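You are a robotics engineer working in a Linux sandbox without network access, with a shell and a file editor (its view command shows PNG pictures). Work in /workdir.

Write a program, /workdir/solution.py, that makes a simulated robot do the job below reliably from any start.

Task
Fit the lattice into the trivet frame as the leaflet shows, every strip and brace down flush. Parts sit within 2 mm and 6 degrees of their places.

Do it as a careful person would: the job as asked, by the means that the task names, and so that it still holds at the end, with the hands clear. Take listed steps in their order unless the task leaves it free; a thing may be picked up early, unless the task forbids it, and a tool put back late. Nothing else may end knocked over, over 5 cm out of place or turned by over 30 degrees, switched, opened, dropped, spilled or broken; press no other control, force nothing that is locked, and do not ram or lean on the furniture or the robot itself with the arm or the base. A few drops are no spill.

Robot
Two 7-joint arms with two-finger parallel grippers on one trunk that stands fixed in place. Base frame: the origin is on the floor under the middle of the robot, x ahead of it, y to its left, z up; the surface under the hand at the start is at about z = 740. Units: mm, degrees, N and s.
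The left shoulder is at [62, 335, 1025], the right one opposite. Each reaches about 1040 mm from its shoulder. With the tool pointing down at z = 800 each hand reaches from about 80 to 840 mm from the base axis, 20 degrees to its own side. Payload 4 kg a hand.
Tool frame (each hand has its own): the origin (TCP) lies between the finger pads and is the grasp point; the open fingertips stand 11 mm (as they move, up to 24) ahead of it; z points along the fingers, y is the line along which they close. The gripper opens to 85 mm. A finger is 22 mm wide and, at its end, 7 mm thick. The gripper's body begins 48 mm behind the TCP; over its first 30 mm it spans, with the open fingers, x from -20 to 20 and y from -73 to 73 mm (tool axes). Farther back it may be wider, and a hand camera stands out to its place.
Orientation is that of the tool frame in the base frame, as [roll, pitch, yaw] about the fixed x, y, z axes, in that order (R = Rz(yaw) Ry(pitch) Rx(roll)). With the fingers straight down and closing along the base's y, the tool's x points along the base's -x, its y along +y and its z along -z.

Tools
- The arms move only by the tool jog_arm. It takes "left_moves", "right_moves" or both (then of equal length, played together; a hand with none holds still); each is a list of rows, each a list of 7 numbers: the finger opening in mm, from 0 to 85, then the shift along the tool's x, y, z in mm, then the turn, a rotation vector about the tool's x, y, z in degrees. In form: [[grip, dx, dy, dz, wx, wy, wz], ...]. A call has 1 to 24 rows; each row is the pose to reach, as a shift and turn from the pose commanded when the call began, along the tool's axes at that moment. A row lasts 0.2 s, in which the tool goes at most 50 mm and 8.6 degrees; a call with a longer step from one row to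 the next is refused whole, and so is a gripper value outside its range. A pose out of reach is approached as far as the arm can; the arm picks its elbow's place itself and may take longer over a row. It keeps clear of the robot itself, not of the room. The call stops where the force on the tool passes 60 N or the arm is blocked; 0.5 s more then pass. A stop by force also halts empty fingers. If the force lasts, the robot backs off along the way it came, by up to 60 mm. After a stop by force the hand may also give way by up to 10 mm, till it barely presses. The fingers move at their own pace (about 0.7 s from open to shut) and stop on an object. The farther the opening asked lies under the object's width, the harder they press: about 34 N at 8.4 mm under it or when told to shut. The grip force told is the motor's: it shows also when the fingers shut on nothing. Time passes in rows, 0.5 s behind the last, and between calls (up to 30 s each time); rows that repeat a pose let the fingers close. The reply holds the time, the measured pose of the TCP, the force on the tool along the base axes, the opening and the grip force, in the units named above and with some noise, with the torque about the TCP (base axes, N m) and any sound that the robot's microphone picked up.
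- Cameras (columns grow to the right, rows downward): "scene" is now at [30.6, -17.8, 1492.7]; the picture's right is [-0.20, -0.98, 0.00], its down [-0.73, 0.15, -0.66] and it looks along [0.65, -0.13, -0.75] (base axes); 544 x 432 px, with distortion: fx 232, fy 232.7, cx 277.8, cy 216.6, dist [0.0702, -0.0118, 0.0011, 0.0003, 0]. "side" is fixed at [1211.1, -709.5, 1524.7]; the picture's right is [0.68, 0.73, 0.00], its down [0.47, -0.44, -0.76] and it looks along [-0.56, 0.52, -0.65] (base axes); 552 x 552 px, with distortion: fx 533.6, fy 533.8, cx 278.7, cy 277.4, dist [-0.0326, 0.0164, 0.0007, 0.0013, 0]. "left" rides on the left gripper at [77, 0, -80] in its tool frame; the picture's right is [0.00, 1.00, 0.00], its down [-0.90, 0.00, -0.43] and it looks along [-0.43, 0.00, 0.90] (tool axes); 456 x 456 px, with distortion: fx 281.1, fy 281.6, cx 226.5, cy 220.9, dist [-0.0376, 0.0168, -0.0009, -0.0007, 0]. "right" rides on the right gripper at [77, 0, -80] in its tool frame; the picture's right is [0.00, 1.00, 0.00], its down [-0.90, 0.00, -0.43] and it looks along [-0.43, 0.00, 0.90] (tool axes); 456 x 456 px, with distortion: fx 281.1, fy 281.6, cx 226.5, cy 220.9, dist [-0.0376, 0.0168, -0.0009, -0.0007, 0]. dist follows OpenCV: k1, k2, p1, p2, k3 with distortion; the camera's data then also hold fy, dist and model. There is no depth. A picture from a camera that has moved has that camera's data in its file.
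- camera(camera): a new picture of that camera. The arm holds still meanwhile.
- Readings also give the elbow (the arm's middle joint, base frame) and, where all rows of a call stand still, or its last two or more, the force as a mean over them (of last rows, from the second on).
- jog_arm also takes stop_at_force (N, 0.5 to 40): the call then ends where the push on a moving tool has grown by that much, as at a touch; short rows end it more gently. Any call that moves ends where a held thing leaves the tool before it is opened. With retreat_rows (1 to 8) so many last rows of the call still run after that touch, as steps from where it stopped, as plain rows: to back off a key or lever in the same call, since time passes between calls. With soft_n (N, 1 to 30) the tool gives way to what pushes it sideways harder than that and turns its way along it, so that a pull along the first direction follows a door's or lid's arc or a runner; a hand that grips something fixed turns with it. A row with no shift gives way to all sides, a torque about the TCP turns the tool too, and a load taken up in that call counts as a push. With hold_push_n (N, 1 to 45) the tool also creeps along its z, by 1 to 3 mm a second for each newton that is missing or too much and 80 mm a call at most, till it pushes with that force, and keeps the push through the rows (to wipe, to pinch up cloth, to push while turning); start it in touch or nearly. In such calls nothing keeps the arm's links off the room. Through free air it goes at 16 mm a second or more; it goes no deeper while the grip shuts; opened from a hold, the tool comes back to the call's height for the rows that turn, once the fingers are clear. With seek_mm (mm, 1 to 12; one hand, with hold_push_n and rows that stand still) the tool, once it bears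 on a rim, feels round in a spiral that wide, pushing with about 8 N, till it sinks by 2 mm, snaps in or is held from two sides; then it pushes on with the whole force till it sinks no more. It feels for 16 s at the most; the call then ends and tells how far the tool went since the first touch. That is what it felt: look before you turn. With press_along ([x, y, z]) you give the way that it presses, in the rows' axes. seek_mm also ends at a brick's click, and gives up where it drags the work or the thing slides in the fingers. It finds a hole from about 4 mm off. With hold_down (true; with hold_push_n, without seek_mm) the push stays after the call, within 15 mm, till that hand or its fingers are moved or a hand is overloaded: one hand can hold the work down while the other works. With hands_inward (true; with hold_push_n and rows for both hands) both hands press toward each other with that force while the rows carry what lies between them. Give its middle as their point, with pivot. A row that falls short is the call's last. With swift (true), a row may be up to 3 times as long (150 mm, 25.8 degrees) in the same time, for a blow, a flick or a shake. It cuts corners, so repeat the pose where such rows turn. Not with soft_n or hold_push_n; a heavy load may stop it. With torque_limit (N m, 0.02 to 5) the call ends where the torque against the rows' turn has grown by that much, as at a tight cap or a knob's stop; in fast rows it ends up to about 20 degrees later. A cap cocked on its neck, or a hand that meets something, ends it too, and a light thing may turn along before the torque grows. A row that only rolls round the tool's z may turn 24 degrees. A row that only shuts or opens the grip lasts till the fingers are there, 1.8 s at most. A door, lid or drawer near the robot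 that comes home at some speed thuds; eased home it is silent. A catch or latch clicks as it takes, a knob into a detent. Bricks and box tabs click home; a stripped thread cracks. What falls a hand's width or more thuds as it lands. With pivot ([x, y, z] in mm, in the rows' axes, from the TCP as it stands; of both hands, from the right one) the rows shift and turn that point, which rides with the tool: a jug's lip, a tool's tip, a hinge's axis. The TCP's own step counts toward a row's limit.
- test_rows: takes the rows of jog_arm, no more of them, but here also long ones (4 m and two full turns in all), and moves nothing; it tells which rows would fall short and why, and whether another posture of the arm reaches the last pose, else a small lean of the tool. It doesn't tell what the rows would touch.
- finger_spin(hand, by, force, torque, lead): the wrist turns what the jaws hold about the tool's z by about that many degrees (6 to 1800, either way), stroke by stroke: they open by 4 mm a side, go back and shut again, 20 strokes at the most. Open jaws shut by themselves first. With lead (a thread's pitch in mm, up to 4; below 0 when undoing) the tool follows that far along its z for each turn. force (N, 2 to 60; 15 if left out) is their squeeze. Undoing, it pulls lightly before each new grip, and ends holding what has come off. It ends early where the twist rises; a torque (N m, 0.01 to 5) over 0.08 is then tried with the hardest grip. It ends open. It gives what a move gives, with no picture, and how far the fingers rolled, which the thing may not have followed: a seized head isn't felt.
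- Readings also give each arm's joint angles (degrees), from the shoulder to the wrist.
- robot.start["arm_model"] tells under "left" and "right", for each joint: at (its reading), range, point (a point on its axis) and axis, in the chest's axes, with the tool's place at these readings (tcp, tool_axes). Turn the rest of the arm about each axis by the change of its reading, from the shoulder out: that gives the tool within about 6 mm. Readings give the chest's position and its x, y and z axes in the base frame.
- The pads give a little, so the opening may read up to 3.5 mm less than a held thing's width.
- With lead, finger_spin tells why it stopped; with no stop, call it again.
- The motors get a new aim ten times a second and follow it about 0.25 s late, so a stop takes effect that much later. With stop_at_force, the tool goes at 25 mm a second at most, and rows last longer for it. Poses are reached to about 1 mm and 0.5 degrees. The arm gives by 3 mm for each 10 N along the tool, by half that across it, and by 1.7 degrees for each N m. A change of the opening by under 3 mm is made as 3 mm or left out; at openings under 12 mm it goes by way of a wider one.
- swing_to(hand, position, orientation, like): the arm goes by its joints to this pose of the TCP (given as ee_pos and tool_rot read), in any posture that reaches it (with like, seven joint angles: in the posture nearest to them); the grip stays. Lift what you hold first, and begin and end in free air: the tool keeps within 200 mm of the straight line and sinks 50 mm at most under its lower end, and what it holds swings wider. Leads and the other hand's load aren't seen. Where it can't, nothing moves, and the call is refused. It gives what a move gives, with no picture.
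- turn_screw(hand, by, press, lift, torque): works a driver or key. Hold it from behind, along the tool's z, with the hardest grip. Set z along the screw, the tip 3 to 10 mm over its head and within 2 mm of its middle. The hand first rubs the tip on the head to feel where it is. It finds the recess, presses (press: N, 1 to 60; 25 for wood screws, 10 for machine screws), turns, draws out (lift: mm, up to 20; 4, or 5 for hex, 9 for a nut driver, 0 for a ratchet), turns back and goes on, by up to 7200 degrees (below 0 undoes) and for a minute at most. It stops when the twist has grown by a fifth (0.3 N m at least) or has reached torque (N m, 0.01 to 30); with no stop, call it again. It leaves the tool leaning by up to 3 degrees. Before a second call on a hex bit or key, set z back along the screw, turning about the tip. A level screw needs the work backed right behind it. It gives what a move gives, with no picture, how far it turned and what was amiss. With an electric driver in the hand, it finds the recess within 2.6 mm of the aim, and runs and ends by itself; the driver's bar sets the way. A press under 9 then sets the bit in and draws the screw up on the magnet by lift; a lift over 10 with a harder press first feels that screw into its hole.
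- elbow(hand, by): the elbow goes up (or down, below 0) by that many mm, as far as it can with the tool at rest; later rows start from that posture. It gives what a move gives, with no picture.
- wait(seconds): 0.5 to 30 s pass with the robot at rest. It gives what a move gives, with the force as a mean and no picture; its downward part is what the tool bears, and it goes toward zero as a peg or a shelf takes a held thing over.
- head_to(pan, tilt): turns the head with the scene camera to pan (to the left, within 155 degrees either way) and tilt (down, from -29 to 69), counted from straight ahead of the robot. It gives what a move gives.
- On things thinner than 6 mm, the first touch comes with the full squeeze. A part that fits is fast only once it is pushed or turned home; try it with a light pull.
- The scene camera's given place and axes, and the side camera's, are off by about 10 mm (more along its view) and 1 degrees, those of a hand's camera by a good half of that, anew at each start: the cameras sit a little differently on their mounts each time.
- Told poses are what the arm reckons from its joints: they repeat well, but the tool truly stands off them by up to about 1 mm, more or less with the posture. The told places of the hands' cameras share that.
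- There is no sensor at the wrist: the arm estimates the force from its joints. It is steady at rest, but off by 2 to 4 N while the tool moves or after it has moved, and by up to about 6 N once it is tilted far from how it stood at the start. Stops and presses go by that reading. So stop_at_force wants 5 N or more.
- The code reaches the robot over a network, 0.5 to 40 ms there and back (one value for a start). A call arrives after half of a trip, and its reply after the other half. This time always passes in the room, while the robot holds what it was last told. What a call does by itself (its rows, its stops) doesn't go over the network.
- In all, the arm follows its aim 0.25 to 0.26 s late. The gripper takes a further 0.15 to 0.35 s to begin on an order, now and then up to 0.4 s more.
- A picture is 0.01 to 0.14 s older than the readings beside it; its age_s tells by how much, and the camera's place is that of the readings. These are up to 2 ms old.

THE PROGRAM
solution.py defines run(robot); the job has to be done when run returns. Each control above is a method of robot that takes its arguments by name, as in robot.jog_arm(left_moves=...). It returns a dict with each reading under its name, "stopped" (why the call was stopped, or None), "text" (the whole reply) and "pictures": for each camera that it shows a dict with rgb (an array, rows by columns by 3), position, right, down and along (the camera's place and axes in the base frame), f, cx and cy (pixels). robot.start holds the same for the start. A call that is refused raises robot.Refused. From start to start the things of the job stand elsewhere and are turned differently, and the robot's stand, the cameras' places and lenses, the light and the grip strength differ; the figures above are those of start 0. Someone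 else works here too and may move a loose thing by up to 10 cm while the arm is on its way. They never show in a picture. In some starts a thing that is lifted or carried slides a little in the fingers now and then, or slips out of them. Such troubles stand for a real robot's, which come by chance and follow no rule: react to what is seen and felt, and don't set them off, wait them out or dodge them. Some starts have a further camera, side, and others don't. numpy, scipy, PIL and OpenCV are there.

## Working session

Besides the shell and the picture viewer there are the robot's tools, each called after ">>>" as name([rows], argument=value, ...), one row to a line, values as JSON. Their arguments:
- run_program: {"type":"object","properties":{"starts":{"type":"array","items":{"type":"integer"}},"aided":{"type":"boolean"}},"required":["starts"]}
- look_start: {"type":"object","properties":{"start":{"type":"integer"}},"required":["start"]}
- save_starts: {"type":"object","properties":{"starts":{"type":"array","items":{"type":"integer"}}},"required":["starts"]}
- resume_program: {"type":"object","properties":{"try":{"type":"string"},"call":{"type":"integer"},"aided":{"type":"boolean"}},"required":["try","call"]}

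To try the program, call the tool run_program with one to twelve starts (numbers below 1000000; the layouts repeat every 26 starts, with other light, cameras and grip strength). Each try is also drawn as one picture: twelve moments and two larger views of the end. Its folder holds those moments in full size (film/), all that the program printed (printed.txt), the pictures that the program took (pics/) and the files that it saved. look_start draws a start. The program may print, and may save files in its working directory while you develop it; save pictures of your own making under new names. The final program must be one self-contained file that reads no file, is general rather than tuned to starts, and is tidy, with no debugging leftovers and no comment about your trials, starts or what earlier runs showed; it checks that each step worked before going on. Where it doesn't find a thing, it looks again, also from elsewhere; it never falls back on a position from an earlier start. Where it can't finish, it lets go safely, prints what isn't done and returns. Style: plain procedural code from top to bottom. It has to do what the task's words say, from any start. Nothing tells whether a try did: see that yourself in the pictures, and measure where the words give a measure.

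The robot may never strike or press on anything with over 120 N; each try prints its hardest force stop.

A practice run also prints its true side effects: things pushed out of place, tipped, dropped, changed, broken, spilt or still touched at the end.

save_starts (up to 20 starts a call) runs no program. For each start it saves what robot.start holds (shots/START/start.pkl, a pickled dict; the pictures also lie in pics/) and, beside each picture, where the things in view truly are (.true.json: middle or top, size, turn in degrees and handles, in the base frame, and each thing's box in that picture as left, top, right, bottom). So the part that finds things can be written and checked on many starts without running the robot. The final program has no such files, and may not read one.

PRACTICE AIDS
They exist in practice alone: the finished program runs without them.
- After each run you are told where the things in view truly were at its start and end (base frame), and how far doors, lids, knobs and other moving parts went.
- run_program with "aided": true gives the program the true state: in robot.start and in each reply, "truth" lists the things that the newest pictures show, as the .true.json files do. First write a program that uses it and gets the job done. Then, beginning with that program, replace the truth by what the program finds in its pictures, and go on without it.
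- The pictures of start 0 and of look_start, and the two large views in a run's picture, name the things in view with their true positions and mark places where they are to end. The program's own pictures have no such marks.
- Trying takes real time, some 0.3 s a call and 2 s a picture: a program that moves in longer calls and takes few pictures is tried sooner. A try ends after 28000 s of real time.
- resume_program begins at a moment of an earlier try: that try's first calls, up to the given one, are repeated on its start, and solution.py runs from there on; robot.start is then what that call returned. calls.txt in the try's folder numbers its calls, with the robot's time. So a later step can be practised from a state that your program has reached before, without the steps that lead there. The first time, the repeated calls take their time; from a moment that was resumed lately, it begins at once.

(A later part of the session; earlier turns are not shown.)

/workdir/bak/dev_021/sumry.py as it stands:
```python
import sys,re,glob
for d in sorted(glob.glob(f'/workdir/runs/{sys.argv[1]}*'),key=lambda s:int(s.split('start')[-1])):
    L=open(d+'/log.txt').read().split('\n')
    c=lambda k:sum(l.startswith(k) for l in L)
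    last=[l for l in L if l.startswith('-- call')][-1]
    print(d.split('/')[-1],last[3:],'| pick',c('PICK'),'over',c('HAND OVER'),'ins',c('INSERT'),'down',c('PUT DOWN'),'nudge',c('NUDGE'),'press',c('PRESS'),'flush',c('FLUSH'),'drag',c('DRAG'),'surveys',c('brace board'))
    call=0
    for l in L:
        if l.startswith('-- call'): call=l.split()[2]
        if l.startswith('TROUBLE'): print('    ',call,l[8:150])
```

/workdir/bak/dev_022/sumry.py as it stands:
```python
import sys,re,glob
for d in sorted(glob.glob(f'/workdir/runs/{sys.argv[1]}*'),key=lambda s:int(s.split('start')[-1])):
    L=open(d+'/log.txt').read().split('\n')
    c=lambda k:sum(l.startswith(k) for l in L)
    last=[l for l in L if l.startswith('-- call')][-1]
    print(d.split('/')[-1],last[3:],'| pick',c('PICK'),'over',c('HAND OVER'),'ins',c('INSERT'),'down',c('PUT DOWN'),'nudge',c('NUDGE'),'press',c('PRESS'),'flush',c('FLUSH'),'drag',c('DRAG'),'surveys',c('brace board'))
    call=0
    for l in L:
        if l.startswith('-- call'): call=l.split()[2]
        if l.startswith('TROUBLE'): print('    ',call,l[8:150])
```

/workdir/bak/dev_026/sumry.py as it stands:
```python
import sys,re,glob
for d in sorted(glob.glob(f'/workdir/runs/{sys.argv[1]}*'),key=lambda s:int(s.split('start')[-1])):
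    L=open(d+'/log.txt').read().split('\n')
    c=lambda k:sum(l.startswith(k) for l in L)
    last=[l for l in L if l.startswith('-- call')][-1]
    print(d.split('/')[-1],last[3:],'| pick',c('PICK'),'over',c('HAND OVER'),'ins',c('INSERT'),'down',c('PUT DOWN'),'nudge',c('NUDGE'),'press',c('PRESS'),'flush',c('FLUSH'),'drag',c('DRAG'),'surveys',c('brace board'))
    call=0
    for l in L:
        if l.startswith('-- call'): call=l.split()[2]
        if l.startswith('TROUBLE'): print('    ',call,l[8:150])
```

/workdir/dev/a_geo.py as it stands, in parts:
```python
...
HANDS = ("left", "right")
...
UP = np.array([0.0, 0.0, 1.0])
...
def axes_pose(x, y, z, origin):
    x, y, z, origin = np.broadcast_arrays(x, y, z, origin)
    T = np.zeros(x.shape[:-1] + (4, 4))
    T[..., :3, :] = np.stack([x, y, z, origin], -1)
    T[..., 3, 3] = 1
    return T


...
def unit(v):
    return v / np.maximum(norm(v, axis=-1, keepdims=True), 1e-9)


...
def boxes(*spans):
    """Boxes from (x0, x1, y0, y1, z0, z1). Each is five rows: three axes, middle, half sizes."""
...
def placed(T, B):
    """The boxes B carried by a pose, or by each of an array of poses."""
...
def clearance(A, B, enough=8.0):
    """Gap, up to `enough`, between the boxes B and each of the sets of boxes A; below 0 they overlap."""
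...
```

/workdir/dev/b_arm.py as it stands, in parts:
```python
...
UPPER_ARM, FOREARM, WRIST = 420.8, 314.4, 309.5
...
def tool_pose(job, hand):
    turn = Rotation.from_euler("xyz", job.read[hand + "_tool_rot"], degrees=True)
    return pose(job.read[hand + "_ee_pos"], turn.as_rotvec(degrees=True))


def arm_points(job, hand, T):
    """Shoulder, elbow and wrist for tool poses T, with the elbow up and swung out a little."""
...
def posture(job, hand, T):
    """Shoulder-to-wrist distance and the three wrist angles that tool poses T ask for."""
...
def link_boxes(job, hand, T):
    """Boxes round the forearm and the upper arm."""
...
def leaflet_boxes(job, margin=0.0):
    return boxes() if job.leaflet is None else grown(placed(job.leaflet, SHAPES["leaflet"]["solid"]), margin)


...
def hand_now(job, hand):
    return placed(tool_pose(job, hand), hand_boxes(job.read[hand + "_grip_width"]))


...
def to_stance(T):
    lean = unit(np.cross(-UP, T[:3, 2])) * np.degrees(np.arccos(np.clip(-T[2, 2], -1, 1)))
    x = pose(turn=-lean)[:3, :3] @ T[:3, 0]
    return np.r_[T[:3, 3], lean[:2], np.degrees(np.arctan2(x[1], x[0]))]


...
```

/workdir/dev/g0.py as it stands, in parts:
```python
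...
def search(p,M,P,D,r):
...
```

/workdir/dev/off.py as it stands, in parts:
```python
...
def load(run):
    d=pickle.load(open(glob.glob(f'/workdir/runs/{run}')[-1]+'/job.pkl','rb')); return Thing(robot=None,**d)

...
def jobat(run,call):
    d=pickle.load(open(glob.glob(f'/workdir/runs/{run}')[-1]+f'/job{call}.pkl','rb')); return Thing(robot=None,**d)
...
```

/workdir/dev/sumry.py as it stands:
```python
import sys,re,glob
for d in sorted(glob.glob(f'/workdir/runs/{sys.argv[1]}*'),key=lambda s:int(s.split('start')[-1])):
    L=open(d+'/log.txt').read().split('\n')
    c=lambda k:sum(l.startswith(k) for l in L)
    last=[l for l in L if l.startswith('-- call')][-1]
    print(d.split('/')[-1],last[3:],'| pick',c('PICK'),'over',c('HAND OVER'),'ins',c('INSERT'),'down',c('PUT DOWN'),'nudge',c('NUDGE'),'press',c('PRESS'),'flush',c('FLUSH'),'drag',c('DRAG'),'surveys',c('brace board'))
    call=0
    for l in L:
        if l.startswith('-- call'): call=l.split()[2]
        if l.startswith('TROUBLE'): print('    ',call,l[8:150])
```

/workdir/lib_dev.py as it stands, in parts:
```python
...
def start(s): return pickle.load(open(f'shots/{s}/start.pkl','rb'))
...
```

>>> run_program(starts=[2602,2604,2605,2608,2612,2613,2615,2616,2618,2619,2620,2621])

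```text
start 2602: the program ran to its end; ended at 1112 s after 852 calls; force stops 0; side effects: none; picture: runs/040_start2602/film.png
truly, at the start (base frame, mm): trivet frame middle [722.0, -92.0, 754.0], turned 98.0 degrees; bearer strip middle [755.0, -345.0, 760.0], turned 90.0 degrees; cross strip middle [623.0, -345.0, 760.0], turned 90.0 degrees; bearer strip middle [711.0, -345.0, 760.0], turned 90.0 degrees; cross strip middle [579.0, -345.0, 760.0], turned 90.0 degrees; bearer strip middle [667.0, -345.0, 760.0], turned 90.0 degrees; cross strip middle [540.0, -364.0, 761.0], turned -95.0 degrees; cherry brace middle [639.0, 304.0, 749.0], turned 3.0 degrees; cherry brace middle [754.0, 284.0, 760.0], turned 2.0 degrees; cherry brace middle [655.0, 189.0, 760.0], turned -117.0 degrees; cherry brace middle [675.0, 80.0, 749.0], turned -4.0 degrees; cherry brace middle [783.0, 166.0, 742.0], turned 112.0 degrees; cherry brace middle [695.0, 264.0, 760.0], turned -57.0 degrees; cherry brace middle [616.0, 260.0, 760.0], turned 93.0 degrees; cherry brace middle [592.0, 172.0, 760.0], turned 139.0 degrees; trivet leaflet middle [393.0, -104.0, 873.0], turned 89.0 degrees
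truly, at the end (base frame, mm): trivet frame middle [717.0, -92.0, 754.0], turned 97.0 degrees; bearer strip middle [763.0, -86.0, 759.0], turned 97.0 degrees; cross strip middle [723.0, -137.0, 759.0], turned -173.0 degrees; bearer strip middle [717.0, -92.0, 759.0], turned 97.0 degrees; cross strip middle [717.0, -92.0, 759.0], turned -173.0 degrees; bearer strip middle [672.0, -97.0, 759.0], turned 97.0 degrees; cross strip middle [712.0, -46.0, 759.0], turned 7.0 degrees; cherry brace middle [686.0, -26.0, 759.0], turned 52.0 degrees; cherry brace middle [732.0, -20.0, 759.0], turned -38.0 degrees; cherry brace middle [789.0, -106.0, 759.0], turned -127.0 degrees; cherry brace middle [647.0, -78.0, 759.0], turned -128.0 degrees; cherry brace middle [782.0, -60.0, 759.0], turned 143.0 degrees; cherry brace middle [652.0, -123.0, 759.0], turned -38.0 degrees; cherry brace middle [703.0, -163.0, 759.0], turned 142.0 degrees; cherry brace middle [749.0, -157.0, 759.0], turned -127.0 degrees; blue cloth middle [377.0, 358.0, 759.0], its own corners [[423.0, 311.0, 741.0], [466.0, 382.0, 759.0], [284.0, 401.0, 741.0], [287.0, 257.0, 741.0]], 27% lying open
Trouble: a part slipped out of the right hand.
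Done: all strips and braces sit flush in the frame.

start 2604: the program ran to its end; ended at 1407 s after 1032 calls; force stops 0; side effects: none; picture: runs/040_start2604/film.png
truly, at the start (base frame, mm): trivet frame middle [746.0, -3.0, 754.0], turned 163.0 degrees; bearer strip middle [755.0, -295.0, 760.0], turned 90.0 degrees; cross strip middle [623.0, -295.0, 760.0], turned 90.0 degrees; bearer strip middle [711.0, -295.0, 760.0], turned 90.0 degrees; cross strip middle [599.0, -360.0, 760.0], turned -93.0 degrees; bearer strip middle [667.0, -295.0, 760.0], turned 90.0 degrees; cross strip middle [535.0, -295.0, 760.0], turned 90.0 degrees; cherry brace middle [735.0, 192.0, 760.0], turned 90.0 degrees; cherry brace middle [682.0, 238.0, 760.0], turned 101.0 degrees; cherry brace middle [778.0, 234.0, 742.0], turned -90.0 degrees; cherry brace middle [552.0, 131.0, 749.0], turned 102.0 degrees; cherry brace middle [611.0, 304.0, 760.0], turned 82.0 degrees; cherry brace middle [690.0, 321.0, 760.0], turned -35.0 degrees; cherry brace middle [606.0, 208.0, 760.0], turned -65.0 degrees; cherry brace middle [699.0, 144.0, 760.0], turned -174.0 degrees; trivet leaflet middle [390.0, -15.0, 873.0], turned 89.0 degrees
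truly, at the end (base frame, mm): trivet frame middle [742.0, -1.0, 754.0], turned 164.0 degrees; bearer strip middle [729.0, -45.0, 759.0], turned -16.0 degrees; cross strip middle [786.0, -14.0, 759.0], turned -106.0 degrees; bearer strip middle [754.0, 43.0, 759.0], turned 164.0 degrees; cross strip middle [697.0, 12.0, 759.0], turned 74.0 degrees; bearer strip middle [742.0, -1.0, 759.0], turned -16.0 degrees; cross strip middle [742.0, -1.0, 759.0], turned -106.0 degrees; cherry brace middle [783.0, 59.0, 759.0], turned 119.0 degrees; cherry brace middle [681.0, 40.0, 759.0], turned 29.0 degrees; cherry brace middle [814.0, 2.0, 759.0], turned 119.0 degrees; cherry brace middle [801.0, -42.0, 759.0], turned 29.0 degrees; cherry brace middle [669.0, -4.0, 759.0], turned 119.0 degrees; cherry brace middle [739.0, 72.0, 759.0], turned -151.0 degrees; cherry brace middle [745.0, -74.0, 759.0], turned -151.0 degrees; cherry brace middle [701.0, -61.0, 759.0], turned 119.0 degrees; blue cloth middle [377.0, 408.0, 759.0], its own corners [[423.0, 361.0, 741.0], [466.0, 432.0, 759.0], [284.0, 451.0, 741.0], [287.0, 307.0, 741.0]], 27% lying open
Trouble: the right hand did not arrive: None.
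Trouble: the right hand did not arrive: None.
Done: all strips and braces sit flush in the frame.

start 2605: the program ran to its end; ended at 1172 s after 883 calls; force stops 0; side effects: none; picture: runs/040_start2605/film.png
truly, at the start (base frame, mm): trivet frame middle [687.0, -30.0, 754.0], turned 76.0 degrees; bearer strip middle [755.0, -295.0, 760.0], turned 90.0 degrees; cross strip middle [623.0, -295.0, 760.0], turned 90.0 degrees; bearer strip middle [711.0, -295.0, 760.0], turned 90.0 degrees; cross strip middle [579.0, -295.0, 760.0], turned 90.0 degrees; bearer strip middle [667.0, -295.0, 760.0], turned 90.0 degrees; cross strip middle [535.0, -295.0, 760.0], turned 90.0 degrees; cherry brace middle [732.0, 345.0, 760.0], turned 97.0 degrees; cherry brace middle [676.0, 205.0, 760.0], turned 86.0 degrees; cherry brace middle [627.0, 208.0, 760.0], turned 86.0 degrees; cherry brace middle [570.0, 170.0, 760.0], turned -25.0 degrees; cherry brace middle [785.0, 305.0, 749.0], turned -129.0 degrees; cherry brace middle [678.0, 334.0, 760.0], turned 3.0 degrees; cherry brace middle [662.0, 278.0, 760.0], turned 73.0 degrees; cherry brace middle [545.0, 354.0, 742.0], turned 74.0 degrees; trivet leaflet middle [399.0, 65.0, 873.0], turned 94.0 degrees
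truly, at the end (base frame, mm): trivet frame middle [682.0, -25.0, 754.0], turned 75.0 degrees; bearer strip middle [638.0, -14.0, 759.0], turned -105.0 degrees; cross strip middle [694.0, 19.0, 759.0], turned -15.0 degrees; bearer strip middle [682.0, -25.0, 759.0], turned -105.0 degrees; cross strip middle [671.0, -70.0, 759.0], turned 165.0 degrees; bearer strip middle [727.0, -37.0, 759.0], turned -105.0 degrees; cross strip middle [682.0, -25.0, 759.0], turned 165.0 degrees; cherry brace middle [642.0, -87.0, 759.0], turned 121.0 degrees; cherry brace middle [678.0, 47.0, 759.0], turned 30.0 degrees; cherry brace middle [722.0, 36.0, 759.0], turned 120.0 degrees; cherry brace middle [610.0, -30.0, 759.0], turned -60.0 degrees; cherry brace middle [622.0, 14.0, 759.0], turned -150.0 degrees; cherry brace middle [743.0, -65.0, 759.0], turned 31.0 degrees; cherry brace middle [687.0, -98.0, 759.0], turned -150.0 degrees; cherry brace middle [755.0, -20.0, 759.0], turned 120.0 degrees; blue cloth middle [377.0, 408.0, 759.0], its own corners [[423.0, 361.0, 741.0], [466.0, 432.0, 759.0], [284.0, 451.0, 741.0], [287.0, 307.0, 741.0]], 27% lying open
Done: all strips and braces sit flush in the frame.

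start 2608: the program ran to its end; ended at 1486 s after 1078 calls; force stops 0; side effects: none; picture: runs/040_start2608/film.png
truly, at the start (base frame, mm): trivet frame middle [709.0, 32.0, 754.0], turned -2.0 degrees; bearer strip middle [755.0, -245.0, 760.0], turned 90.0 degrees; cross strip middle [623.0, -245.0, 760.0], turned 90.0 degrees; bearer strip middle [711.0, -245.0, 760.0], turned 90.0 degrees; cross strip middle [579.0, -245.0, 760.0], turned 90.0 degrees; bearer strip middle [667.0, -245.0, 760.0], turned 90.0 degrees; cross strip middle [535.0, -245.0, 760.0], turned 90.0 degrees; cherry brace middle [735.0, 242.0, 760.0], turned 90.0 degrees; cherry brace middle [622.0, 266.0, 760.0], turned -130.0 degrees; cherry brace middle [679.0, 405.0, 742.0], turned 179.0 degrees; cherry brace middle [562.0, 195.0, 760.0], turned 18.0 degrees; cherry brace middle [717.0, 348.0, 760.0], turned -73.0 degrees; cherry brace middle [785.0, 342.0, 749.0], turned 67.0 degrees; cherry brace middle [606.0, 318.0, 760.0], turned -134.0 degrees; cherry brace middle [589.0, 382.0, 760.0], turned -100.0 degrees; trivet leaflet middle [397.0, 104.0, 873.0], turned 93.0 degrees
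truly, at the end (base frame, mm): trivet frame middle [704.0, 31.0, 754.0], turned -3.0 degrees; bearer strip middle [704.0, 31.0, 759.0], turned -3.0 degrees; cross strip middle [658.0, 33.0, 759.0], turned -93.0 degrees; bearer strip middle [706.0, 77.0, 759.0], turned 177.0 degrees; cross strip middle [750.0, 29.0, 759.0], turned 87.0 degrees; bearer strip middle [702.0, -15.0, 759.0], turned -3.0 degrees; cross strip middle [704.0, 31.0, 759.0], turned 87.0 degrees; cherry brace middle [634.0, 12.0, 759.0], turned 132.0 degrees; cherry brace middle [685.0, 101.0, 759.0], turned -139.0 degrees; cherry brace middle [772.0, 5.0, 759.0], turned -138.0 degrees; cherry brace middle [637.0, 58.0, 759.0], turned 42.0 degrees; cherry brace middle [774.0, 51.0, 759.0], turned -48.0 degrees; cherry brace middle [731.0, 99.0, 759.0], turned -48.0 degrees; cherry brace middle [678.0, -37.0, 759.0], turned -49.0 degrees; cherry brace middle [724.0, -39.0, 759.0], turned -138.0 degrees; blue cloth middle [377.0, 458.0, 759.0], its own corners [[423.0, 411.0, 741.0], [466.0, 482.0, 759.0], [284.0, 501.0, 741.0], [287.0, 357.0, 741.0]], 27% lying open
Trouble: a part slipped out of the right hand.
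Trouble: a part slipped out of the left hand.
Trouble: a part slipped out of the left hand.
Done: all strips and braces sit flush in the frame.

start 2612: the program ran to its end; ended at 1256 s after 927 calls; force stops 0; side effects: none; picture: runs/040_start2612/film.png
truly, at the start (base frame, mm): trivet frame middle [689.0, -53.0, 754.0], turned -12.0 degrees; bearer strip middle [755.0, -345.0, 760.0], turned 90.0 degrees; cross strip middle [670.0, -212.0, 749.0], turned 5.0 degrees; bearer strip middle [711.0, -345.0, 760.0], turned 90.0 degrees; cross strip middle [579.0, -345.0, 760.0], turned 90.0 degrees; bearer strip middle [667.0, -345.0, 760.0], turned 90.0 degrees; cross strip middle [535.0, -345.0, 760.0], turned 90.0 degrees; cherry brace middle [717.0, 160.0, 760.0], turned 107.0 degrees; cherry brace middle [687.0, 274.0, 760.0], turned 152.0 degrees; cherry brace middle [635.0, 142.0, 760.0], turned 90.0 degrees; cherry brace middle [561.0, 91.0, 760.0], turned 3.0 degrees; cherry brace middle [759.0, 252.0, 760.0], turned -46.0 degrees; cherry brace middle [654.0, 198.0, 760.0], turned -88.0 degrees; cherry brace middle [615.0, 303.0, 749.0], turned -23.0 degrees; cherry brace middle [529.0, 288.0, 742.0], turned -43.0 degrees; trivet leaflet middle [392.0, -40.0, 873.0], turned 92.0 degrees
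truly, at the end (base frame, mm): trivet frame middle [687.0, -50.0, 754.0], turned -10.0 degrees; bearer strip middle [695.0, -5.0, 759.0], turned -10.0 degrees; cross strip middle [732.0, -58.0, 759.0], turned 80.0 degrees; bearer strip middle [687.0, -50.0, 759.0], turned -10.0 degrees; cross strip middle [641.0, -42.0, 759.0], turned -100.0 degrees; bearer strip middle [679.0, -95.0, 759.0], turned -10.0 degrees; cross strip middle [687.0, -50.0, 759.0], turned -100.0 degrees; cherry brace middle [615.0, -60.0, 759.0], turned 124.0 degrees; cherry brace middle [721.0, 14.0, 759.0], turned 124.0 degrees; cherry brace middle [676.0, 22.0, 759.0], turned 35.0 degrees; cherry brace middle [623.0, -15.0, 759.0], turned 35.0 degrees; cherry brace middle [759.0, -40.0, 759.0], turned -55.0 degrees; cherry brace middle [652.0, -113.0, 759.0], turned -55.0 degrees; cherry brace middle [750.0, -85.0, 759.0], turned -145.0 degrees; cherry brace middle [697.0, -122.0, 759.0], turned 35.0 degrees; blue cloth middle [377.0, 358.0, 759.0], its own corners [[423.0, 311.0, 741.0], [466.0, 382.0, 759.0], [284.0, 401.0, 741.0], [287.0, 257.0, 741.0]], 27% lying open
Done: all strips and braces sit flush in the frame.

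start 2613: the program ran to its end; ended at 1267 s after 934 calls; force stops 0; side effects: none; picture: runs/040_start2613/film.png
truly, at the start (base frame, mm): trivet frame middle [689.0, 34.0, 754.0], turned -19.0 degrees; bearer strip middle [755.0, -245.0, 760.0], turned 90.0 degrees; cross strip middle [623.0, -245.0, 760.0], turned 90.0 degrees; bearer strip middle [711.0, -245.0, 760.0], turned 90.0 degrees; cross strip middle [579.0, -245.0, 760.0], turned 90.0 degrees; bearer strip middle [667.0, -245.0, 760.0], turned 90.0 degrees; cross strip middle [535.0, -245.0, 760.0], turned 90.0 degrees; cherry brace middle [759.0, 305.0, 749.0], turned -87.0 degrees; cherry brace middle [692.0, 295.0, 760.0], turned -169.0 degrees; cherry brace middle [611.0, 367.0, 760.0], turned 156.0 degrees; cherry brace middle [735.0, 210.0, 760.0], turned -20.0 degrees; cherry brace middle [721.0, 344.0, 760.0], turned 95.0 degrees; cherry brace middle [618.0, 289.0, 760.0], turned -114.0 degrees; cherry brace middle [754.0, 382.0, 749.0], turned -88.0 degrees; cherry brace middle [572.0, 330.0, 760.0], turned 95.0 degrees; trivet leaflet middle [399.0, 78.0, 873.0], turned 90.0 degrees
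truly, at the end (base frame, mm): trivet frame middle [685.0, 34.0, 754.0], turned -19.0 degrees; bearer strip middle [670.0, -10.0, 759.0], turned -19.0 degrees; cross strip middle [641.0, 49.0, 759.0], turned -109.0 degrees; bearer strip middle [685.0, 34.0, 759.0], turned -19.0 degrees; cross strip middle [685.0, 34.0, 759.0], turned -109.0 degrees; bearer strip middle [699.0, 77.0, 759.0], turned -19.0 degrees; cross strip middle [728.0, 19.0, 759.0], turned 71.0 degrees; cherry brace middle [743.0, -11.0, 759.0], turned 27.0 degrees; cherry brace middle [729.0, 92.0, 759.0], turned 116.0 degrees; cherry brace middle [627.0, 77.0, 759.0], turned 26.0 degrees; cherry brace middle [685.0, -39.0, 759.0], turned -154.0 degrees; cherry brace middle [641.0, -24.0, 759.0], turned 116.0 degrees; cherry brace middle [612.0, 34.0, 759.0], turned -63.0 degrees; cherry brace middle [758.0, 34.0, 759.0], turned 116.0 degrees; cherry brace middle [685.0, 106.0, 759.0], turned 26.0 degrees; blue cloth middle [377.0, 458.0, 759.0], its own corners [[423.0, 411.0, 741.0], [466.0, 482.0, 759.0], [284.0, 501.0, 741.0], [287.0, 357.0, 741.0]], 27% lying open
Done: all strips and braces sit flush in the frame.

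start 2615: the program ran to its end; ended at 1135 s after 871 calls; force stops 0; side effects: none; picture: runs/040_start2615/film.png
truly, at the start (base frame, mm): trivet frame middle [730.0, 58.0, 754.0], turned 11.0 degrees; bearer strip middle [755.0, -195.0, 760.0], turned 90.0 degrees; cross strip middle [623.0, -195.0, 760.0], turned 90.0 degrees; bearer strip middle [711.0, -195.0, 760.0], turned 90.0 degrees; cross strip middle [579.0, -195.0, 760.0], turned 90.0 degrees; bearer strip middle [667.0, -195.0, 760.0], turned 90.0 degrees; cross strip middle [535.0, -195.0, 760.0], turned 90.0 degrees; cherry brace middle [667.0, 359.0, 760.0], turned 88.0 degrees; cherry brace middle [687.0, 295.0, 760.0], turned 88.0 degrees; cherry brace middle [603.0, 325.0, 760.0], turned -53.0 degrees; cherry brace middle [539.0, 306.0, 742.0], turned 67.0 degrees; cherry brace middle [775.0, 324.0, 749.0], turned 80.0 degrees; cherry brace middle [704.0, 454.0, 742.0], turned -176.0 degrees; cherry brace middle [722.0, 376.0, 760.0], turned 128.0 degrees; cherry brace middle [589.0, 393.0, 760.0], turned 88.0 degrees; strip board middle [645.0, -195.0, 748.0], turned 90.0 degrees
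truly, at the end (base frame, mm): trivet frame middle [724.0, 55.0, 754.0], turned 10.0 degrees; bearer strip middle [715.0, 100.0, 759.0], turned -170.0 degrees; cross strip middle [769.0, 63.0, 759.0], turned 100.0 degrees; bearer strip middle [732.0, 10.0, 759.0], turned -170.0 degrees; cross strip middle [679.0, 47.0, 759.0], turned 100.0 degrees; bearer strip middle [724.0, 55.0, 759.0], turned -170.0 degrees; cross strip middle [724.0, 55.0, 759.0], turned 100.0 degrees; cherry brace middle [660.0, 20.0, 759.0], turned 146.0 degrees; cherry brace middle [759.0, -9.0, 759.0], turned 56.0 degrees; cherry brace middle [689.0, 119.0, 759.0], turned -124.0 degrees; cherry brace middle [795.0, 45.0, 759.0], turned -124.0 degrees; cherry brace middle [787.0, 90.0, 759.0], turned 146.0 degrees; cherry brace middle [734.0, 127.0, 759.0], turned 145.0 degrees; cherry brace middle [714.0, -17.0, 759.0], turned 146.0 degrees; cherry brace middle [652.0, 65.0, 759.0], turned 55.0 degrees; blue cloth middle [377.0, 508.0, 759.0], its own corners [[423.0, 461.0, 741.0], [466.0, 532.0, 759.0], [284.0, 551.0, 741.0], [287.0, 407.0, 741.0]], 27% lying open
Done: all strips and braces sit flush in the frame.

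start 2616: the program ran to its end; ended at 1555 s after 1052 calls; force stops 0; side effects: none; picture: runs/040_start2616/film.png
truly, at the start (base frame, mm): trivet frame middle [761.0, -23.0, 754.0], turned -60.0 degrees; bearer strip middle [755.0, -295.0, 760.0], turned 90.0 degrees; cross strip middle [623.0, -295.0, 760.0], turned 90.0 degrees; bearer strip middle [711.0, -295.0, 760.0], turned 90.0 degrees; cross strip middle [579.0, -295.0, 760.0], turned 90.0 degrees; bearer strip middle [667.0, -295.0, 760.0], turned 90.0 degrees; cross strip middle [534.0, -202.0, 760.0], turned -89.0 degrees; cherry brace middle [750.0, 318.0, 760.0], turned -86.0 degrees; cherry brace middle [685.0, 192.0, 760.0], turned 90.0 degrees; cherry brace middle [642.0, 225.0, 760.0], turned 1.0 degrees; cherry brace middle [567.0, 244.0, 753.0], turned -48.0 degrees; cherry brace middle [606.0, 305.0, 760.0], turned -56.0 degrees; cherry brace middle [662.0, 355.0, 749.0], turned -4.0 degrees; cherry brace middle [779.0, 243.0, 742.0], turned -78.0 degrees; cherry brace middle [585.0, 355.0, 749.0], turned 169.0 degrees; brace board middle [660.0, 240.0, 748.0], turned 90.0 degrees
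truly, at the end (base frame, mm): trivet frame middle [756.0, -19.0, 754.0], turned -61.0 degrees; bearer strip middle [796.0, 3.0, 759.0], turned 119.0 degrees; cross strip middle [734.0, 21.0, 759.0], turned -151.0 degrees; bearer strip middle [756.0, -19.0, 759.0], turned 119.0 degrees; cross strip middle [756.0, -19.0, 759.0], turned -151.0 degrees; bearer strip middle [716.0, -42.0, 759.0], turned 119.0 degrees; cross strip middle [779.0, -59.0, 759.0], turned 29.0 degrees; cherry brace middle [743.0, 52.0, 759.0], turned -15.0 degrees; cherry brace middle [703.0, 30.0, 759.0], turned 75.0 degrees; cherry brace middle [770.0, -91.0, 759.0], turned -15.0 degrees; cherry brace middle [805.0, 34.0, 759.0], turned 165.0 degrees; cherry brace middle [707.0, -73.0, 759.0], turned -15.0 degrees; cherry brace middle [810.0, -68.0, 759.0], turned -106.0 degrees; cherry brace middle [685.0, -33.0, 759.0], turned -105.0 degrees; cherry brace middle [828.0, -5.0, 759.0], turned 75.0 degrees; blue cloth middle [377.0, 408.0, 759.0], its own corners [[423.0, 361.0, 741.0], [466.0, 432.0, 759.0], [284.0, 451.0, 741.0], [287.0, 307.0, 741.0]], 27% lying open
Trouble: the brace has slid too far in the fingers.
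Done: all strips and braces sit flush in the frame.

start 2618: the program ran to its end; ended at 1621 s after 1165 calls; force stops 0; side effects: none; picture: runs/040_start2618/film.png
truly, at the start (base frame, mm): trivet frame middle [790.0, 6.0, 754.0], turned 82.0 degrees; bearer strip middle [755.0, -245.0, 760.0], turned 90.0 degrees; cross strip middle [623.0, -245.0, 760.0], turned 90.0 degrees; bearer strip middle [711.0, -245.0, 760.0], turned 90.0 degrees; cross strip middle [493.0, -322.0, 743.0], turned -95.0 degrees; bearer strip middle [667.0, -245.0, 760.0], turned 90.0 degrees; cross strip middle [535.0, -245.0, 760.0], turned 90.0 degrees; cherry brace middle [788.0, 267.0, 742.0], turned -53.0 degrees; cherry brace middle [685.0, 242.0, 760.0], turned 90.0 degrees; cherry brace middle [635.0, 242.0, 760.0], turned 90.0 degrees; cherry brace middle [751.0, 173.0, 749.0], turned -77.0 degrees; cherry brace middle [634.0, 412.0, 742.0], turned 32.0 degrees; cherry brace middle [779.0, 375.0, 742.0], turned 108.0 degrees; cherry brace middle [636.0, 292.0, 760.0], turned -175.0 degrees; cherry brace middle [588.0, 376.0, 760.0], turned 83.0 degrees; trivet leaflet middle [386.0, 54.0, 873.0], turned 90.0 degrees
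truly, at the end (base frame, mm): trivet frame middle [785.0, 4.0, 754.0], turned 81.0 degrees; bearer strip middle [831.0, -3.0, 759.0], turned 81.0 degrees; cross strip middle [785.0, 4.0, 759.0], turned 171.0 degrees; bearer strip middle [740.0, 11.0, 759.0], turned -99.0 degrees; cross strip middle [792.0, 49.0, 759.0], turned 171.0 degrees; bearer strip middle [785.0, 4.0, 759.0], turned -99.0 degrees; cross strip middle [778.0, -42.0, 759.0], turned 171.0 degrees; cherry brace middle [818.0, 69.0, 759.0], turned -54.0 degrees; cherry brace middle [850.0, -30.0, 759.0], turned 36.0 degrees; cherry brace middle [752.0, -61.0, 759.0], turned 126.0 degrees; cherry brace middle [720.0, 37.0, 759.0], turned 36.0 degrees; cherry brace middle [773.0, 76.0, 759.0], turned 36.0 degrees; cherry brace middle [857.0, 16.0, 759.0], turned -54.0 degrees; cherry brace middle [713.0, -8.0, 759.0], turned 126.0 degrees; cherry brace middle [797.0, -68.0, 759.0], turned 36.0 degrees; blue cloth middle [377.0, 458.0, 759.0], its own corners [[423.0, 411.0, 741.0], [466.0, 482.0, 759.0], [284.0, 501.0, 741.0], [287.0, 357.0, 741.0]], 27% lying open
Trouble: a brace is no longer where it was.
Done: all strips and braces sit flush in the frame.

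start 2619: the program ran to its end; ended at 1279 s after 934 calls; force stops 0; side effects: none; picture: runs/040_start2619/film.png
truly, at the start (base frame, mm): trivet frame middle [759.0, -130.0, 754.0], turned -164.0 degrees; bearer strip middle [755.0, -395.0, 760.0], turned 90.0 degrees; cross strip middle [608.0, -410.0, 760.0], turned -91.0 degrees; bearer strip middle [711.0, -395.0, 760.0], turned 90.0 degrees; cross strip middle [579.0, -395.0, 760.0], turned 90.0 degrees; bearer strip middle [667.0, -395.0, 760.0], turned 90.0 degrees; cross strip middle [534.0, -349.0, 760.0], turned -91.0 degrees; cherry brace middle [748.0, 157.0, 760.0], turned -154.0 degrees; cherry brace middle [685.0, 92.0, 760.0], turned 90.0 degrees; cherry brace middle [609.0, 188.0, 760.0], turned 76.0 degrees; cherry brace middle [537.0, 180.0, 742.0], turned -109.0 degrees; cherry brace middle [733.0, 221.0, 760.0], turned 164.0 degrees; cherry brace middle [680.0, 147.0, 760.0], turned 12.0 degrees; cherry brace middle [635.0, 188.0, 760.0], turned 90.0 degrees; cherry brace middle [591.0, 253.0, 742.0], turned -3.0 degrees; strip board middle [645.0, -395.0, 748.0], turned 90.0 degrees
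truly, at the end (base frame, mm): trivet frame middle [755.0, -129.0, 754.0], turned -165.0 degrees; bearer strip middle [743.0, -85.0, 759.0], turned -165.0 degrees; cross strip middle [711.0, -141.0, 759.0], turned -75.0 degrees; bearer strip middle [755.0, -129.0, 759.0], turned -165.0 degrees; cross strip middle [755.0, -129.0, 759.0], turned 105.0 degrees; bearer strip middle [767.0, -174.0, 759.0], turned -165.0 degrees; cross strip middle [799.0, -117.0, 759.0], turned -75.0 degrees; cherry brace middle [695.0, -169.0, 759.0], turned 150.0 degrees; cherry brace middle [751.0, -202.0, 759.0], turned -29.0 degrees; cherry brace middle [759.0, -56.0, 759.0], turned 150.0 degrees; cherry brace middle [828.0, -133.0, 759.0], turned 59.0 degrees; cherry brace middle [715.0, -69.0, 759.0], turned 60.0 degrees; cherry brace middle [816.0, -89.0, 759.0], turned -30.0 degrees; cherry brace middle [683.0, -125.0, 759.0], turned 60.0 degrees; cherry brace middle [795.0, -190.0, 759.0], turned -120.0 degrees; strip board middle [644.0, -395.0, 748.0], turned 90.0 degrees
Trouble: a part slipped out of the left hand.
Done: all strips and braces sit flush in the frame.

start 2620: the program ran to its end; ended at 1251 s after 917 calls; force stops 0; side effects: none; picture: runs/040_start2620/film.png
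truly, at the start (base frame, mm): trivet frame middle [797.0, -33.0, 754.0], turned -78.0 degrees; bearer strip middle [755.0, -295.0, 760.0], turned 90.0 degrees; cross strip middle [605.0, -264.0, 757.0], turned -82.0 degrees; bearer strip middle [711.0, -295.0, 760.0], turned 90.0 degrees; cross strip middle [579.0, -295.0, 760.0], turned 90.0 degrees; bearer strip middle [667.0, -295.0, 760.0], turned 90.0 degrees; cross strip middle [535.0, -295.0, 760.0], turned 90.0 degrees; cherry brace middle [610.0, 248.0, 760.0], turned 89.0 degrees; cherry brace middle [685.0, 188.0, 760.0], turned 90.0 degrees; cherry brace middle [668.0, 295.0, 760.0], turned 58.0 degrees; cherry brace middle [650.0, 130.0, 749.0], turned -1.0 degrees; cherry brace middle [727.0, 322.0, 760.0], turned 180.0 degrees; cherry brace middle [764.0, 266.0, 760.0], turned 108.0 degrees; cherry brace middle [636.0, 284.0, 760.0], turned 90.0 degrees; cherry brace middle [746.0, 164.0, 760.0], turned 14.0 degrees; trivet leaflet middle [392.0, -123.0, 873.0], turned 92.0 degrees
truly, at the end (base frame, mm): trivet frame middle [792.0, -32.0, 754.0], turned -78.0 degrees; bearer strip middle [837.0, -23.0, 759.0], turned 102.0 degrees; cross strip middle [783.0, 13.0, 759.0], turned 12.0 degrees; bearer strip middle [747.0, -41.0, 759.0], turned 102.0 degrees; cross strip middle [801.0, -77.0, 759.0], turned -168.0 degrees; bearer strip middle [792.0, -32.0, 759.0], turned 102.0 degrees; cross strip middle [792.0, -32.0, 759.0], turned -168.0 degrees; cherry brace middle [864.0, -40.0, 759.0], turned 56.0 degrees; cherry brace middle [784.0, -104.0, 759.0], turned 146.0 degrees; cherry brace middle [729.0, -69.0, 759.0], turned 147.0 degrees; cherry brace middle [829.0, -95.0, 759.0], turned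 -123.0 degrees; cherry brace middle [755.0, 31.0, 759.0], turned -123.0 degrees; cherry brace middle [855.0, 5.0, 759.0], turned 147.0 degrees; cherry brace middle [801.0, 40.0, 759.0], turned -33.0 degrees; cherry brace middle [720.0, -24.0, 759.0], turned 57.0 degrees; blue cloth middle [377.0, 408.0, 759.0], its own corners [[423.0, 361.0, 741.0], [466.0, 432.0, 759.0], [284.0, 451.0, 741.0], [287.0, 307.0, 741.0]], 27% lying open
Done: all strips and braces sit flush in the frame.

start 2621: the program ran to its end; ended at 1248 s after 902 calls; force stops 0; side effects: none; picture: runs/040_start2621/film.png
truly, at the start (base frame, mm): trivet frame middle [659.0, -64.0, 754.0], turned 76.0 degrees; bearer strip middle [755.0, -345.0, 760.0], turned 90.0 degrees; cross strip middle [623.0, -345.0, 760.0], turned 90.0 degrees; bearer strip middle [711.0, -345.0, 760.0], turned 90.0 degrees; cross strip middle [579.0, -345.0, 760.0], turned 90.0 degrees; bearer strip middle [667.0, -345.0, 760.0], turned 90.0 degrees; cross strip middle [535.0, -345.0, 760.0], turned 90.0 degrees; cherry brace middle [708.0, 275.0, 760.0], turned 77.0 degrees; cherry brace middle [738.0, 188.0, 760.0], turned -24.0 degrees; cherry brace middle [655.0, 221.0, 760.0], turned -90.0 degrees; cherry brace middle [528.0, 267.0, 742.0], turned 108.0 degrees; cherry brace middle [764.0, 259.0, 760.0], turned 162.0 degrees; cherry brace middle [638.0, 289.0, 749.0], turned -15.0 degrees; cherry brace middle [606.0, 182.0, 760.0], turned 55.0 degrees; cherry brace middle [542.0, 136.0, 742.0], turned -76.0 degrees; trivet leaflet middle [388.0, -69.0, 873.0], turned 91.0 degrees
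truly, at the end (base frame, mm): trivet frame middle [659.0, -64.0, 754.0], turned 76.0 degrees; bearer strip middle [659.0, -64.0, 759.0], turned -104.0 degrees; cross strip middle [670.0, -19.0, 759.0], turned 166.0 degrees; bearer strip middle [704.0, -75.0, 759.0], turned 76.0 degrees; cross strip middle [648.0, -109.0, 759.0], turned 166.0 degrees; bearer strip middle [615.0, -53.0, 759.0], turned -104.0 degrees; cross strip middle [659.0, -64.0, 759.0], turned 166.0 degrees; cherry brace middle [620.0, -125.0, 759.0], turned 121.0 degrees; cherry brace middle [720.0, -103.0, 759.0], turned 31.0 degrees; cherry brace middle [654.0, 8.0, 759.0], turned -149.0 degrees; cherry brace middle [698.0, -3.0, 759.0], turned -59.0 degrees; cherry brace middle [598.0, -25.0, 759.0], turned 31.0 degrees; cherry brace middle [665.0, -136.0, 759.0], turned -149.0 degrees; cherry brace middle [587.0, -69.0, 759.0], turned 121.0 degrees; cherry brace middle [731.0, -59.0, 759.0], turned 121.0 degrees; blue cloth middle [377.0, 358.0, 759.0], its own corners [[423.0, 311.0, 741.0], [466.0, 382.0, 759.0], [284.0, 401.0, 741.0], [287.0, 257.0, 741.0]], 27% lying open
Done: all strips and braces sit flush in the frame.
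```

```bash
cd /workdir && python3 dev/sumry.py 040; grep -B12 -A6 "did not arrive" runs/040_start2604/log.txt | cut -c1-200; grep -h "sides" runs/040*/log.txt | awk '{print $2-$3}' | sort -n | head -8 | tr '\n' ' '; grep -h "STOP" runs/040*/log.txt | sort | uniq -c
```

```text
040_start2602 call 851 t 1108.8 cpu 90 MB 250 | pick 15 over 1 ins 14 down 0 nudge 0 press 0 flush 1 drag 2 surveys 1
     238 a part slipped out of the right hand 
040_start2604 call 1029 t 1401.5 cpu 113 MB 250 | pick 15 over 1 ins 14 down 0 nudge 2 press 1 flush 3 drag 2 surveys 1
     877 the right hand did not arrive: None 
     884 the right hand did not arrive: None 
040_start2605 call 882 t 1168.5 cpu 80 MB 250 | pick 14 over 2 ins 14 down 0 nudge 0 press 0 flush 1 drag 2 surveys 1
040_start2608 call 1075 t 1480.3 cpu 106 MB 255 | pick 17 over 5 ins 15 down 0 nudge 1 press 0 flush 2 drag 2 surveys 1
     256 a part slipped out of the right hand 
     812 a part slipped out of the left hand 
     845 a part slipped out of the left hand 
040_start2612 call 926 t 1251.5 cpu 87 MB 250 | pick 14 over 2 ins 14 down 0 nudge 0 press 0 flush 2 drag 2 surveys 1
040_start2613 call 933 t 1263.4 cpu 86 MB 255 | pick 14 over 0 ins 14 down 0 nudge 0 press 0 flush 4 drag 2 surveys 1
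040_start2615 call 870 t 1131.0 cpu 96 MB 253 | pick 14 over 2 ins 14 down 0 nudge 1 press 0 flush 1 drag 2 surveys 1
040_start2616 call 1049 t 1548.8 cpu 144 MB 253 | pick 15 over 4 ins 15 down 1 nudge 1 press 0 flush 2 drag 2 surveys 1
     662 the brace has slid too far in the fingers 
040_start2618 call 1162 t 1614.9 cpu 143 MB 278 | pick 15 over 7 ins 14 down 0 nudge 1 press 0 flush 2 drag 2 surveys 3
     666 a brace is no longer where it was 
040_start2619 call 933 t 1274.8 cpu 95 MB 252 | pick 15 over 3 ins 14 down 0 nudge 0 press 0 flush 2 drag 2 surveys 1
     772 a part slipped out of the left hand 
040_start2620 call 914 t 1245.6 cpu 99 MB 315 | pick 14 over 1 ins 14 down 0 nudge 0 press 0 flush 1 drag 2 surveys 2
040_start2621 call 901 t 1241.7 cpu 117 MB 253 | pick 14 over 4 ins 14 down 0 nudge 1 press 0 flush 1 drag 0 surveys 1
  cand 0.96 [797.5 162.5] 96 15 brace 0.91 434 [796.77 161.02 742.55] True
inspect brace [796.89 161.31 742.31] 90.4 [ 0.  1. -0.] 0.94 158
-- call 848 t 1114.2 cpu 93 MB 250
NUDGE brace [796.89 161.31 742.31] left [-17.02  26.2    0.  ] [ 21.7  -18.37   0.  ] [805.95 152.17 771.04  -4.14 -15.45 -15.  ]
  last look 159 0.95 134 [ 0.03 -0.04 -0.27  0.01 -0.11 -0.01]
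  bearing -0.09292883817067832 F=[-2.5, 1.4, 3.7] w=0.0 ff=33.8
  drawn -0.2929288381706101 F=[-2.6, 1.5, 5.2] w=0.0 ff=33.8 [ 0.67 -0.78 -2.62  0.13 -0.   -0.1 ]
-- call 863 t 1142.4 cpu 102 MB 250
  cand 0.93 [815.  147.5] 96 15 brace 0.95 540 [815.66 147.7  743.17] True
inspect brace [815.54 147.54 742.31] 90.4 [0. 1. 0.] 0.97 164
-- call 877 t 1158.6 cpu 103 MB 250
PICK brace [815.54 147.54 742.31] right 28.7 56.0 [  0.    17.67 -13.93  28.19 -28.19  86.76] 12.0
TROUBLE the right hand did not arrive: None 
-- call 884 t 1172.7 cpu 104 MB 250
TROUBLE the right hand did not arrive: None 
-- call 886 t 1176.6 cpu 104 MB 250
  elbow right 32
    rose 24 [-0.19 -0.36  0.57  0.12  0.1  -0.1 ] 1.5 None
  frame 165 0.93 [ 0.04  0.18 -0.26 -0.   -0.01 -0.  ]
-- call 889 t 1179.9 cpu 104 MB 250
PICK brace [815.54 147.54 742.31] right 34.7 56.0 [  0.    17.67 -13.93  28.19 -28.19  86.76] 12.0
8 8 10 10 12 13 14 15 
```

```bash
cd /workdir && export OMP_NUM_THREADS=1 && cat > dev/t46.py <<'E'
exec(open('/workdir/dev/off.py').read())
for c in (877,884,886,889):
    job=jobat('040_start2604',c)
    for h in HANDS:
        T=tool_pose(job,h); print(c,h,to_stance(T),np.array(posture(job,h,T)),job.read[h+'_joint angles'],job.read[h+'_elbow'],arm_points(job,h,T)[1],job.read[h+'_contact_force'])
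    print([l for l in job.read['text'].split('\n') if not l.startswith(('left_','right_','chest','head','clock'))])
E
python3 dev/t46.py; sed -n '877,889p' runs/040_start2604/calls.txt | tr '\n' ';'; grep -B4 "brace is no longer" runs/040_start2618/log.txt | cut -c1-200; grep -h -B1 -A3 "seated.* 0\.[0-6]" runs/040_start2613/log.txt | grep -E "seated|FLUSH" | head -20
```

```text
877 left [755.   177.   786.2   -8.07 -23.8  -30.14] [582.66  34.22  28.14  -5.27] [16.3, 54.4, 10.3, 76.5, -25.7, 26.5, 38.8] [389.8, 238.9, 1269.0] [ 410.92  338.66 1257.07] [-0.8, 1.5, -0.6]
877 right [ 519.7 -539.6  959.9   -0.    -0.2   -0.1] [560.35 -19.04  70.13  -8.81] [-10.4, 31.3, 23.4, 82.4, -12.8, 68.8, 35.2] [276.1, -375.9, 1382.9] [ 226.13 -493.78 1375.21] [-0.5, 0.1, -1.7]
["left joints allow a turn about the tool's z of: [200.0, -240.0]"]
884 left [519.1  539.6  960.4    0.28  -0.1  -19.9 ] [559.94  19.34  70.2   28.54] [-10.9, 31.2, 22.4, 82.2, -12.1, 68.8, 54.5] [275.2, 376.8, 1384.0] [ 225.9   493.12 1375.63] [0.1, 0.9, -0.7]
884 right [756.7  150.5  817.6    1.12 -54.82  -0.31] [650.94 -94.03  47.78 106.22] [68.5, 79.9, 62.2, 57.2, -30.1, 23.4, -44.2] [220.1, 52.9, 1092.9] [ 369.83  -82.62 1166.01] [1.1, -0.2, -2.1]
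["right joints allow a turn about the tool's z of: [150.0, -280.0]", 'the right forearm leant on something, up to 51 N', 'hardest press of base, trunk or arm so far: 51 N']
886 left [520.1  539.9  960.     0.19  -0.07 -19.9 ] [561.04  19.26  70.31  28.65] [-10.8, 31.2, 22.4, 82.2, -12.1, 68.8, 54.5] [274.9, 377.1, 1384.1] [ 227.03  493.52 1374.91] [-0.5, 0.7, -1.0]
886 right [682.1   90.4  856.3   -4.31 -30.53 -22.19] [649.28 -54.27  57.44  92.79] [64.0, 65.4, 55.5, 58.0, -33.0, 50.6, -48.3] [236.0, 12.0, 1195.0] [ 358.47 -126.26 1240.6 ] [0.5, -0.4, -0.1]
["right joints allow a turn about the tool's z of: [140.0, -260.0]", 'the right forearm leant on something, up to 14 N', 'hardest press of base, trunk or arm so far: 51 N']
889 left [520.1  539.9  960.     0.19  -0.07 -19.9 ] [561.04  19.26  70.31  28.65] [-10.8, 31.2, 22.4, 82.2, -12.1, 68.8, 54.5] [275.3, 377.0, 1383.0] [ 227.03  493.52 1374.91] [-0.5, 0.9, -0.7]
889 right [613.8   33.4  914.9   -8.2   -8.06 -45.01] [681.15 -30.91  82.87  93.74] [50.0, 56.6, 35.1, 45.5, -17.8, 80.6, -72.2] [291.8, -63.1, 1252.9] [ 359.   -151.19 1261.01] [-0.1, 0.7, -0.2]
['hardest press of base, trunk or arm so far: 51 N']
877 1158.6 s camera;878 1160.8 s jog_arm;879 1162.5 s jog_arm;880 1164.2 s jog_arm;881 1166.1 s jog_arm;882 1168.1 s jog_arm;883 1170.7 s jog_arm;884 1172.7 s jog_arm;885 1174.0 s jog_arm;886 1176.6 s jog_arm;887 1178.4 s jog_arm;888 1179.9 s elbow;889 1180.0 s camera;  seated [136, 137] 0.87 [0.58 0.62]
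-- call 666 t 867.6 cpu 72 MB 250
PICK brace [750.52 173.18 750.26] left 21.9 18.0 [ 35.1   19.03   0.    88.79 -17.26 -17.26] 12.0
  last look 138 0.73 110 [ 5.37 -0.13 -0.38 -0.01  0.28 -0.05]
TROUBLE a brace is no longer where it was 
  seated [62, 63] 0.97 [0.05 0.23]
  seated [69, 70] 0.98 [0.04 0.19]
  seated [76, 77] 0.95 [-0.24  0.19]
  seated [83, 84] 0.95 [ 0.44 -0.05]
  seated [90, 91] 0.9 [0.5  0.13]
  seated [97, 98] 0.93 [ 0.17 -0.16]
  seated [111, 112] 0.84 [0.81 0.07]
  seated [173, 174] 0.92 [0.11 0.32]
```

```bash
cd /workdir && export OMP_NUM_THREADS=1 && cat > dev/presses.py <<'E'
import glob,pickle,re,sys
n=0
for d in sorted(glob.glob(f'/workdir/runs/{sys.argv[1]}*')):
    fs=sorted(glob.glob(d+'/job[0-9]*.pkl'),key=lambda f:int(re.search(r'job(\d+)',f)[1]))
    if not fs: continue
    def press(f):
        try: t=pickle.load(open(f,'rb'))['read'].get('text','')
        except Exception: return None
        m=re.search(r'hardest press.*: (\d+) N',t); return m and int(m[1])
    n+=1
    if any(press(f) for f in fs[-3:]):
        last=None;o=[]
        for f in fs:
            p=press(f)
            if p and p!=last: o.append((f.split('/')[-1],p)); last=p
        print(d.split('/')[-1],o)
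print(n,'runs')
E
python3 dev/presses.py 0
```

```text
021_start9 [('job812.pkl', 64)]
040_start2604 [('job884.pkl', 51)]
71 runs
```

```bash
cd /workdir && export OMP_NUM_THREADS=1 && cat > dev/t47.py <<'E'
exec(open('/workdir/dev/off.py').read())
def real_links(job,hand):
    T=tool_pose(job,hand); sh,_,wr=arm_points(job,hand,T); el=np.array(job.read[hand+'_elbow']); links=[]
    for end, length in ((wr, FOREARM + 40), (sh, UPPER_ARM - 80)):
        z = unit(end - el); y = unit(np.cross(UP, z))
        links.append(placed(axes_pose(np.cross(y, z), y, z, el), boxes((-50, 50, -50, 50, -50, length))))
    return np.concatenate(links,-3)
if __name__=='__main__':
  for run,c in (('040_start2604',884),('040_start2604',886),('021_start9',812)):
    job=jobat(run,c)
    for h in HANDS:
        T=tool_pose(job,h)
        print(run,c,h,np.array(posture(job,h,T)),job.read[h+'_joint angles'],'model',clearance(link_boxes(job,h,T[None]),leaflet_boxes(job),300.),'real',clearance(real_links(job,h)[None],leaflet_boxes(job),300.),'hand',clearance(hand_now(job,h)[None],leaflet_boxes(job),300.))
    print([l for l in job.read['text'].split('\n') if 'leant' in l])
E
python3 dev/t47.py; cat runs/0{37,39,40}*/log.txt | grep "  elbow" | awk '{print int($3/15)*15}' | sort -n | uniq -c | tr '\n' ';'; python3 - <<'E'
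import pickle
s=pickle.load(open('/workdir/shots/1000/start.pkl','rb')); import pprint; pprint.pprint(s['arm_model']['right'],width=200)
E
```

```text
040_start2604 884 left [559.94  19.34  70.2   28.54] [-10.9, 31.2, 22.4, 82.2, -12.1, 68.8, 54.5] model [212.86] real [198.59] hand [283.26]
040_start2604 884 right [650.94 -94.03  47.78 106.22] [68.5, 79.9, 62.2, 57.2, -30.1, 23.4, -44.2] model [35.48] real [-10.42] hand [59.69]
['the right forearm leant on something, up to 51 N']
040_start2604 886 left [561.04  19.26  70.31  28.65] [-10.8, 31.2, 22.4, 82.2, -12.1, 68.8, 54.5] model [212.66] real [198.56] hand [283.82]
040_start2604 886 right [649.28 -54.27  57.44  92.79] [64.0, 65.4, 55.5, 58.0, -33.0, 50.6, -48.3] model [119.28] real [105.83] hand [128.15]
['the right forearm leant on something, up to 14 N']
021_start9 812 left [593.91 -69.99  46.08  57.55] [-6.2, 80.1, -68.8, 71.7, 0.6, 27.2, 15.2] model [107.49] real [26.92] hand [141.08]
021_start9 812 right [561.63 -19.2   70.39 -89.08] [-36.1, 32.2, -19.1, 80.9, 10.9, 68.7, 96.0] model [300.] real [300.] hand [300.]
['the left upper arm leant on something, up to 65 N']
     14 0;    155 15;     30 30;     14 45;      8 60;      1 105;{'at': [30.74, 26.83, 53.3, 84.75, -21.63, 79.11, -156.32],
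 'axis': [[0.0, 0.0, 1.0], [-0.5112, 0.8595, 0.0], [-0.3879, -0.2307, -0.8924], [0.3094, 0.8794, -0.3618], [-0.9, 0.3937, 0.187], [0.4008, 0.9162, 0.0003], [-0.002, 0.0005, 1.0]],
 'point': [[60.0, -330.0, -128.4], [62.7, -334.6, 0.0], [147.6, -291.6, 187.7], [231.2, -237.4, 373.2], [420.7, -313.9, 331.9], [516.2, -355.4, 312.1], [516.6, -355.3, 144.6]],
 'range': [[-175.0, 175.0], [-126.0, 126.0], [-175.0, 175.0], [2.0, 145.0], [-175.0, 175.0], [-117.0, 117.0], [-175.0, 175.0]],
 'slides': [False, False, False, False, False, False, False],
 'tcp': [516.8, -355.4, 2.6],
 'tool_axes': [[-1.0, -0.0009, -0.002], [-0.0009, 1.0, -0.0005], [0.002, -0.0005, -1.0]]}
```

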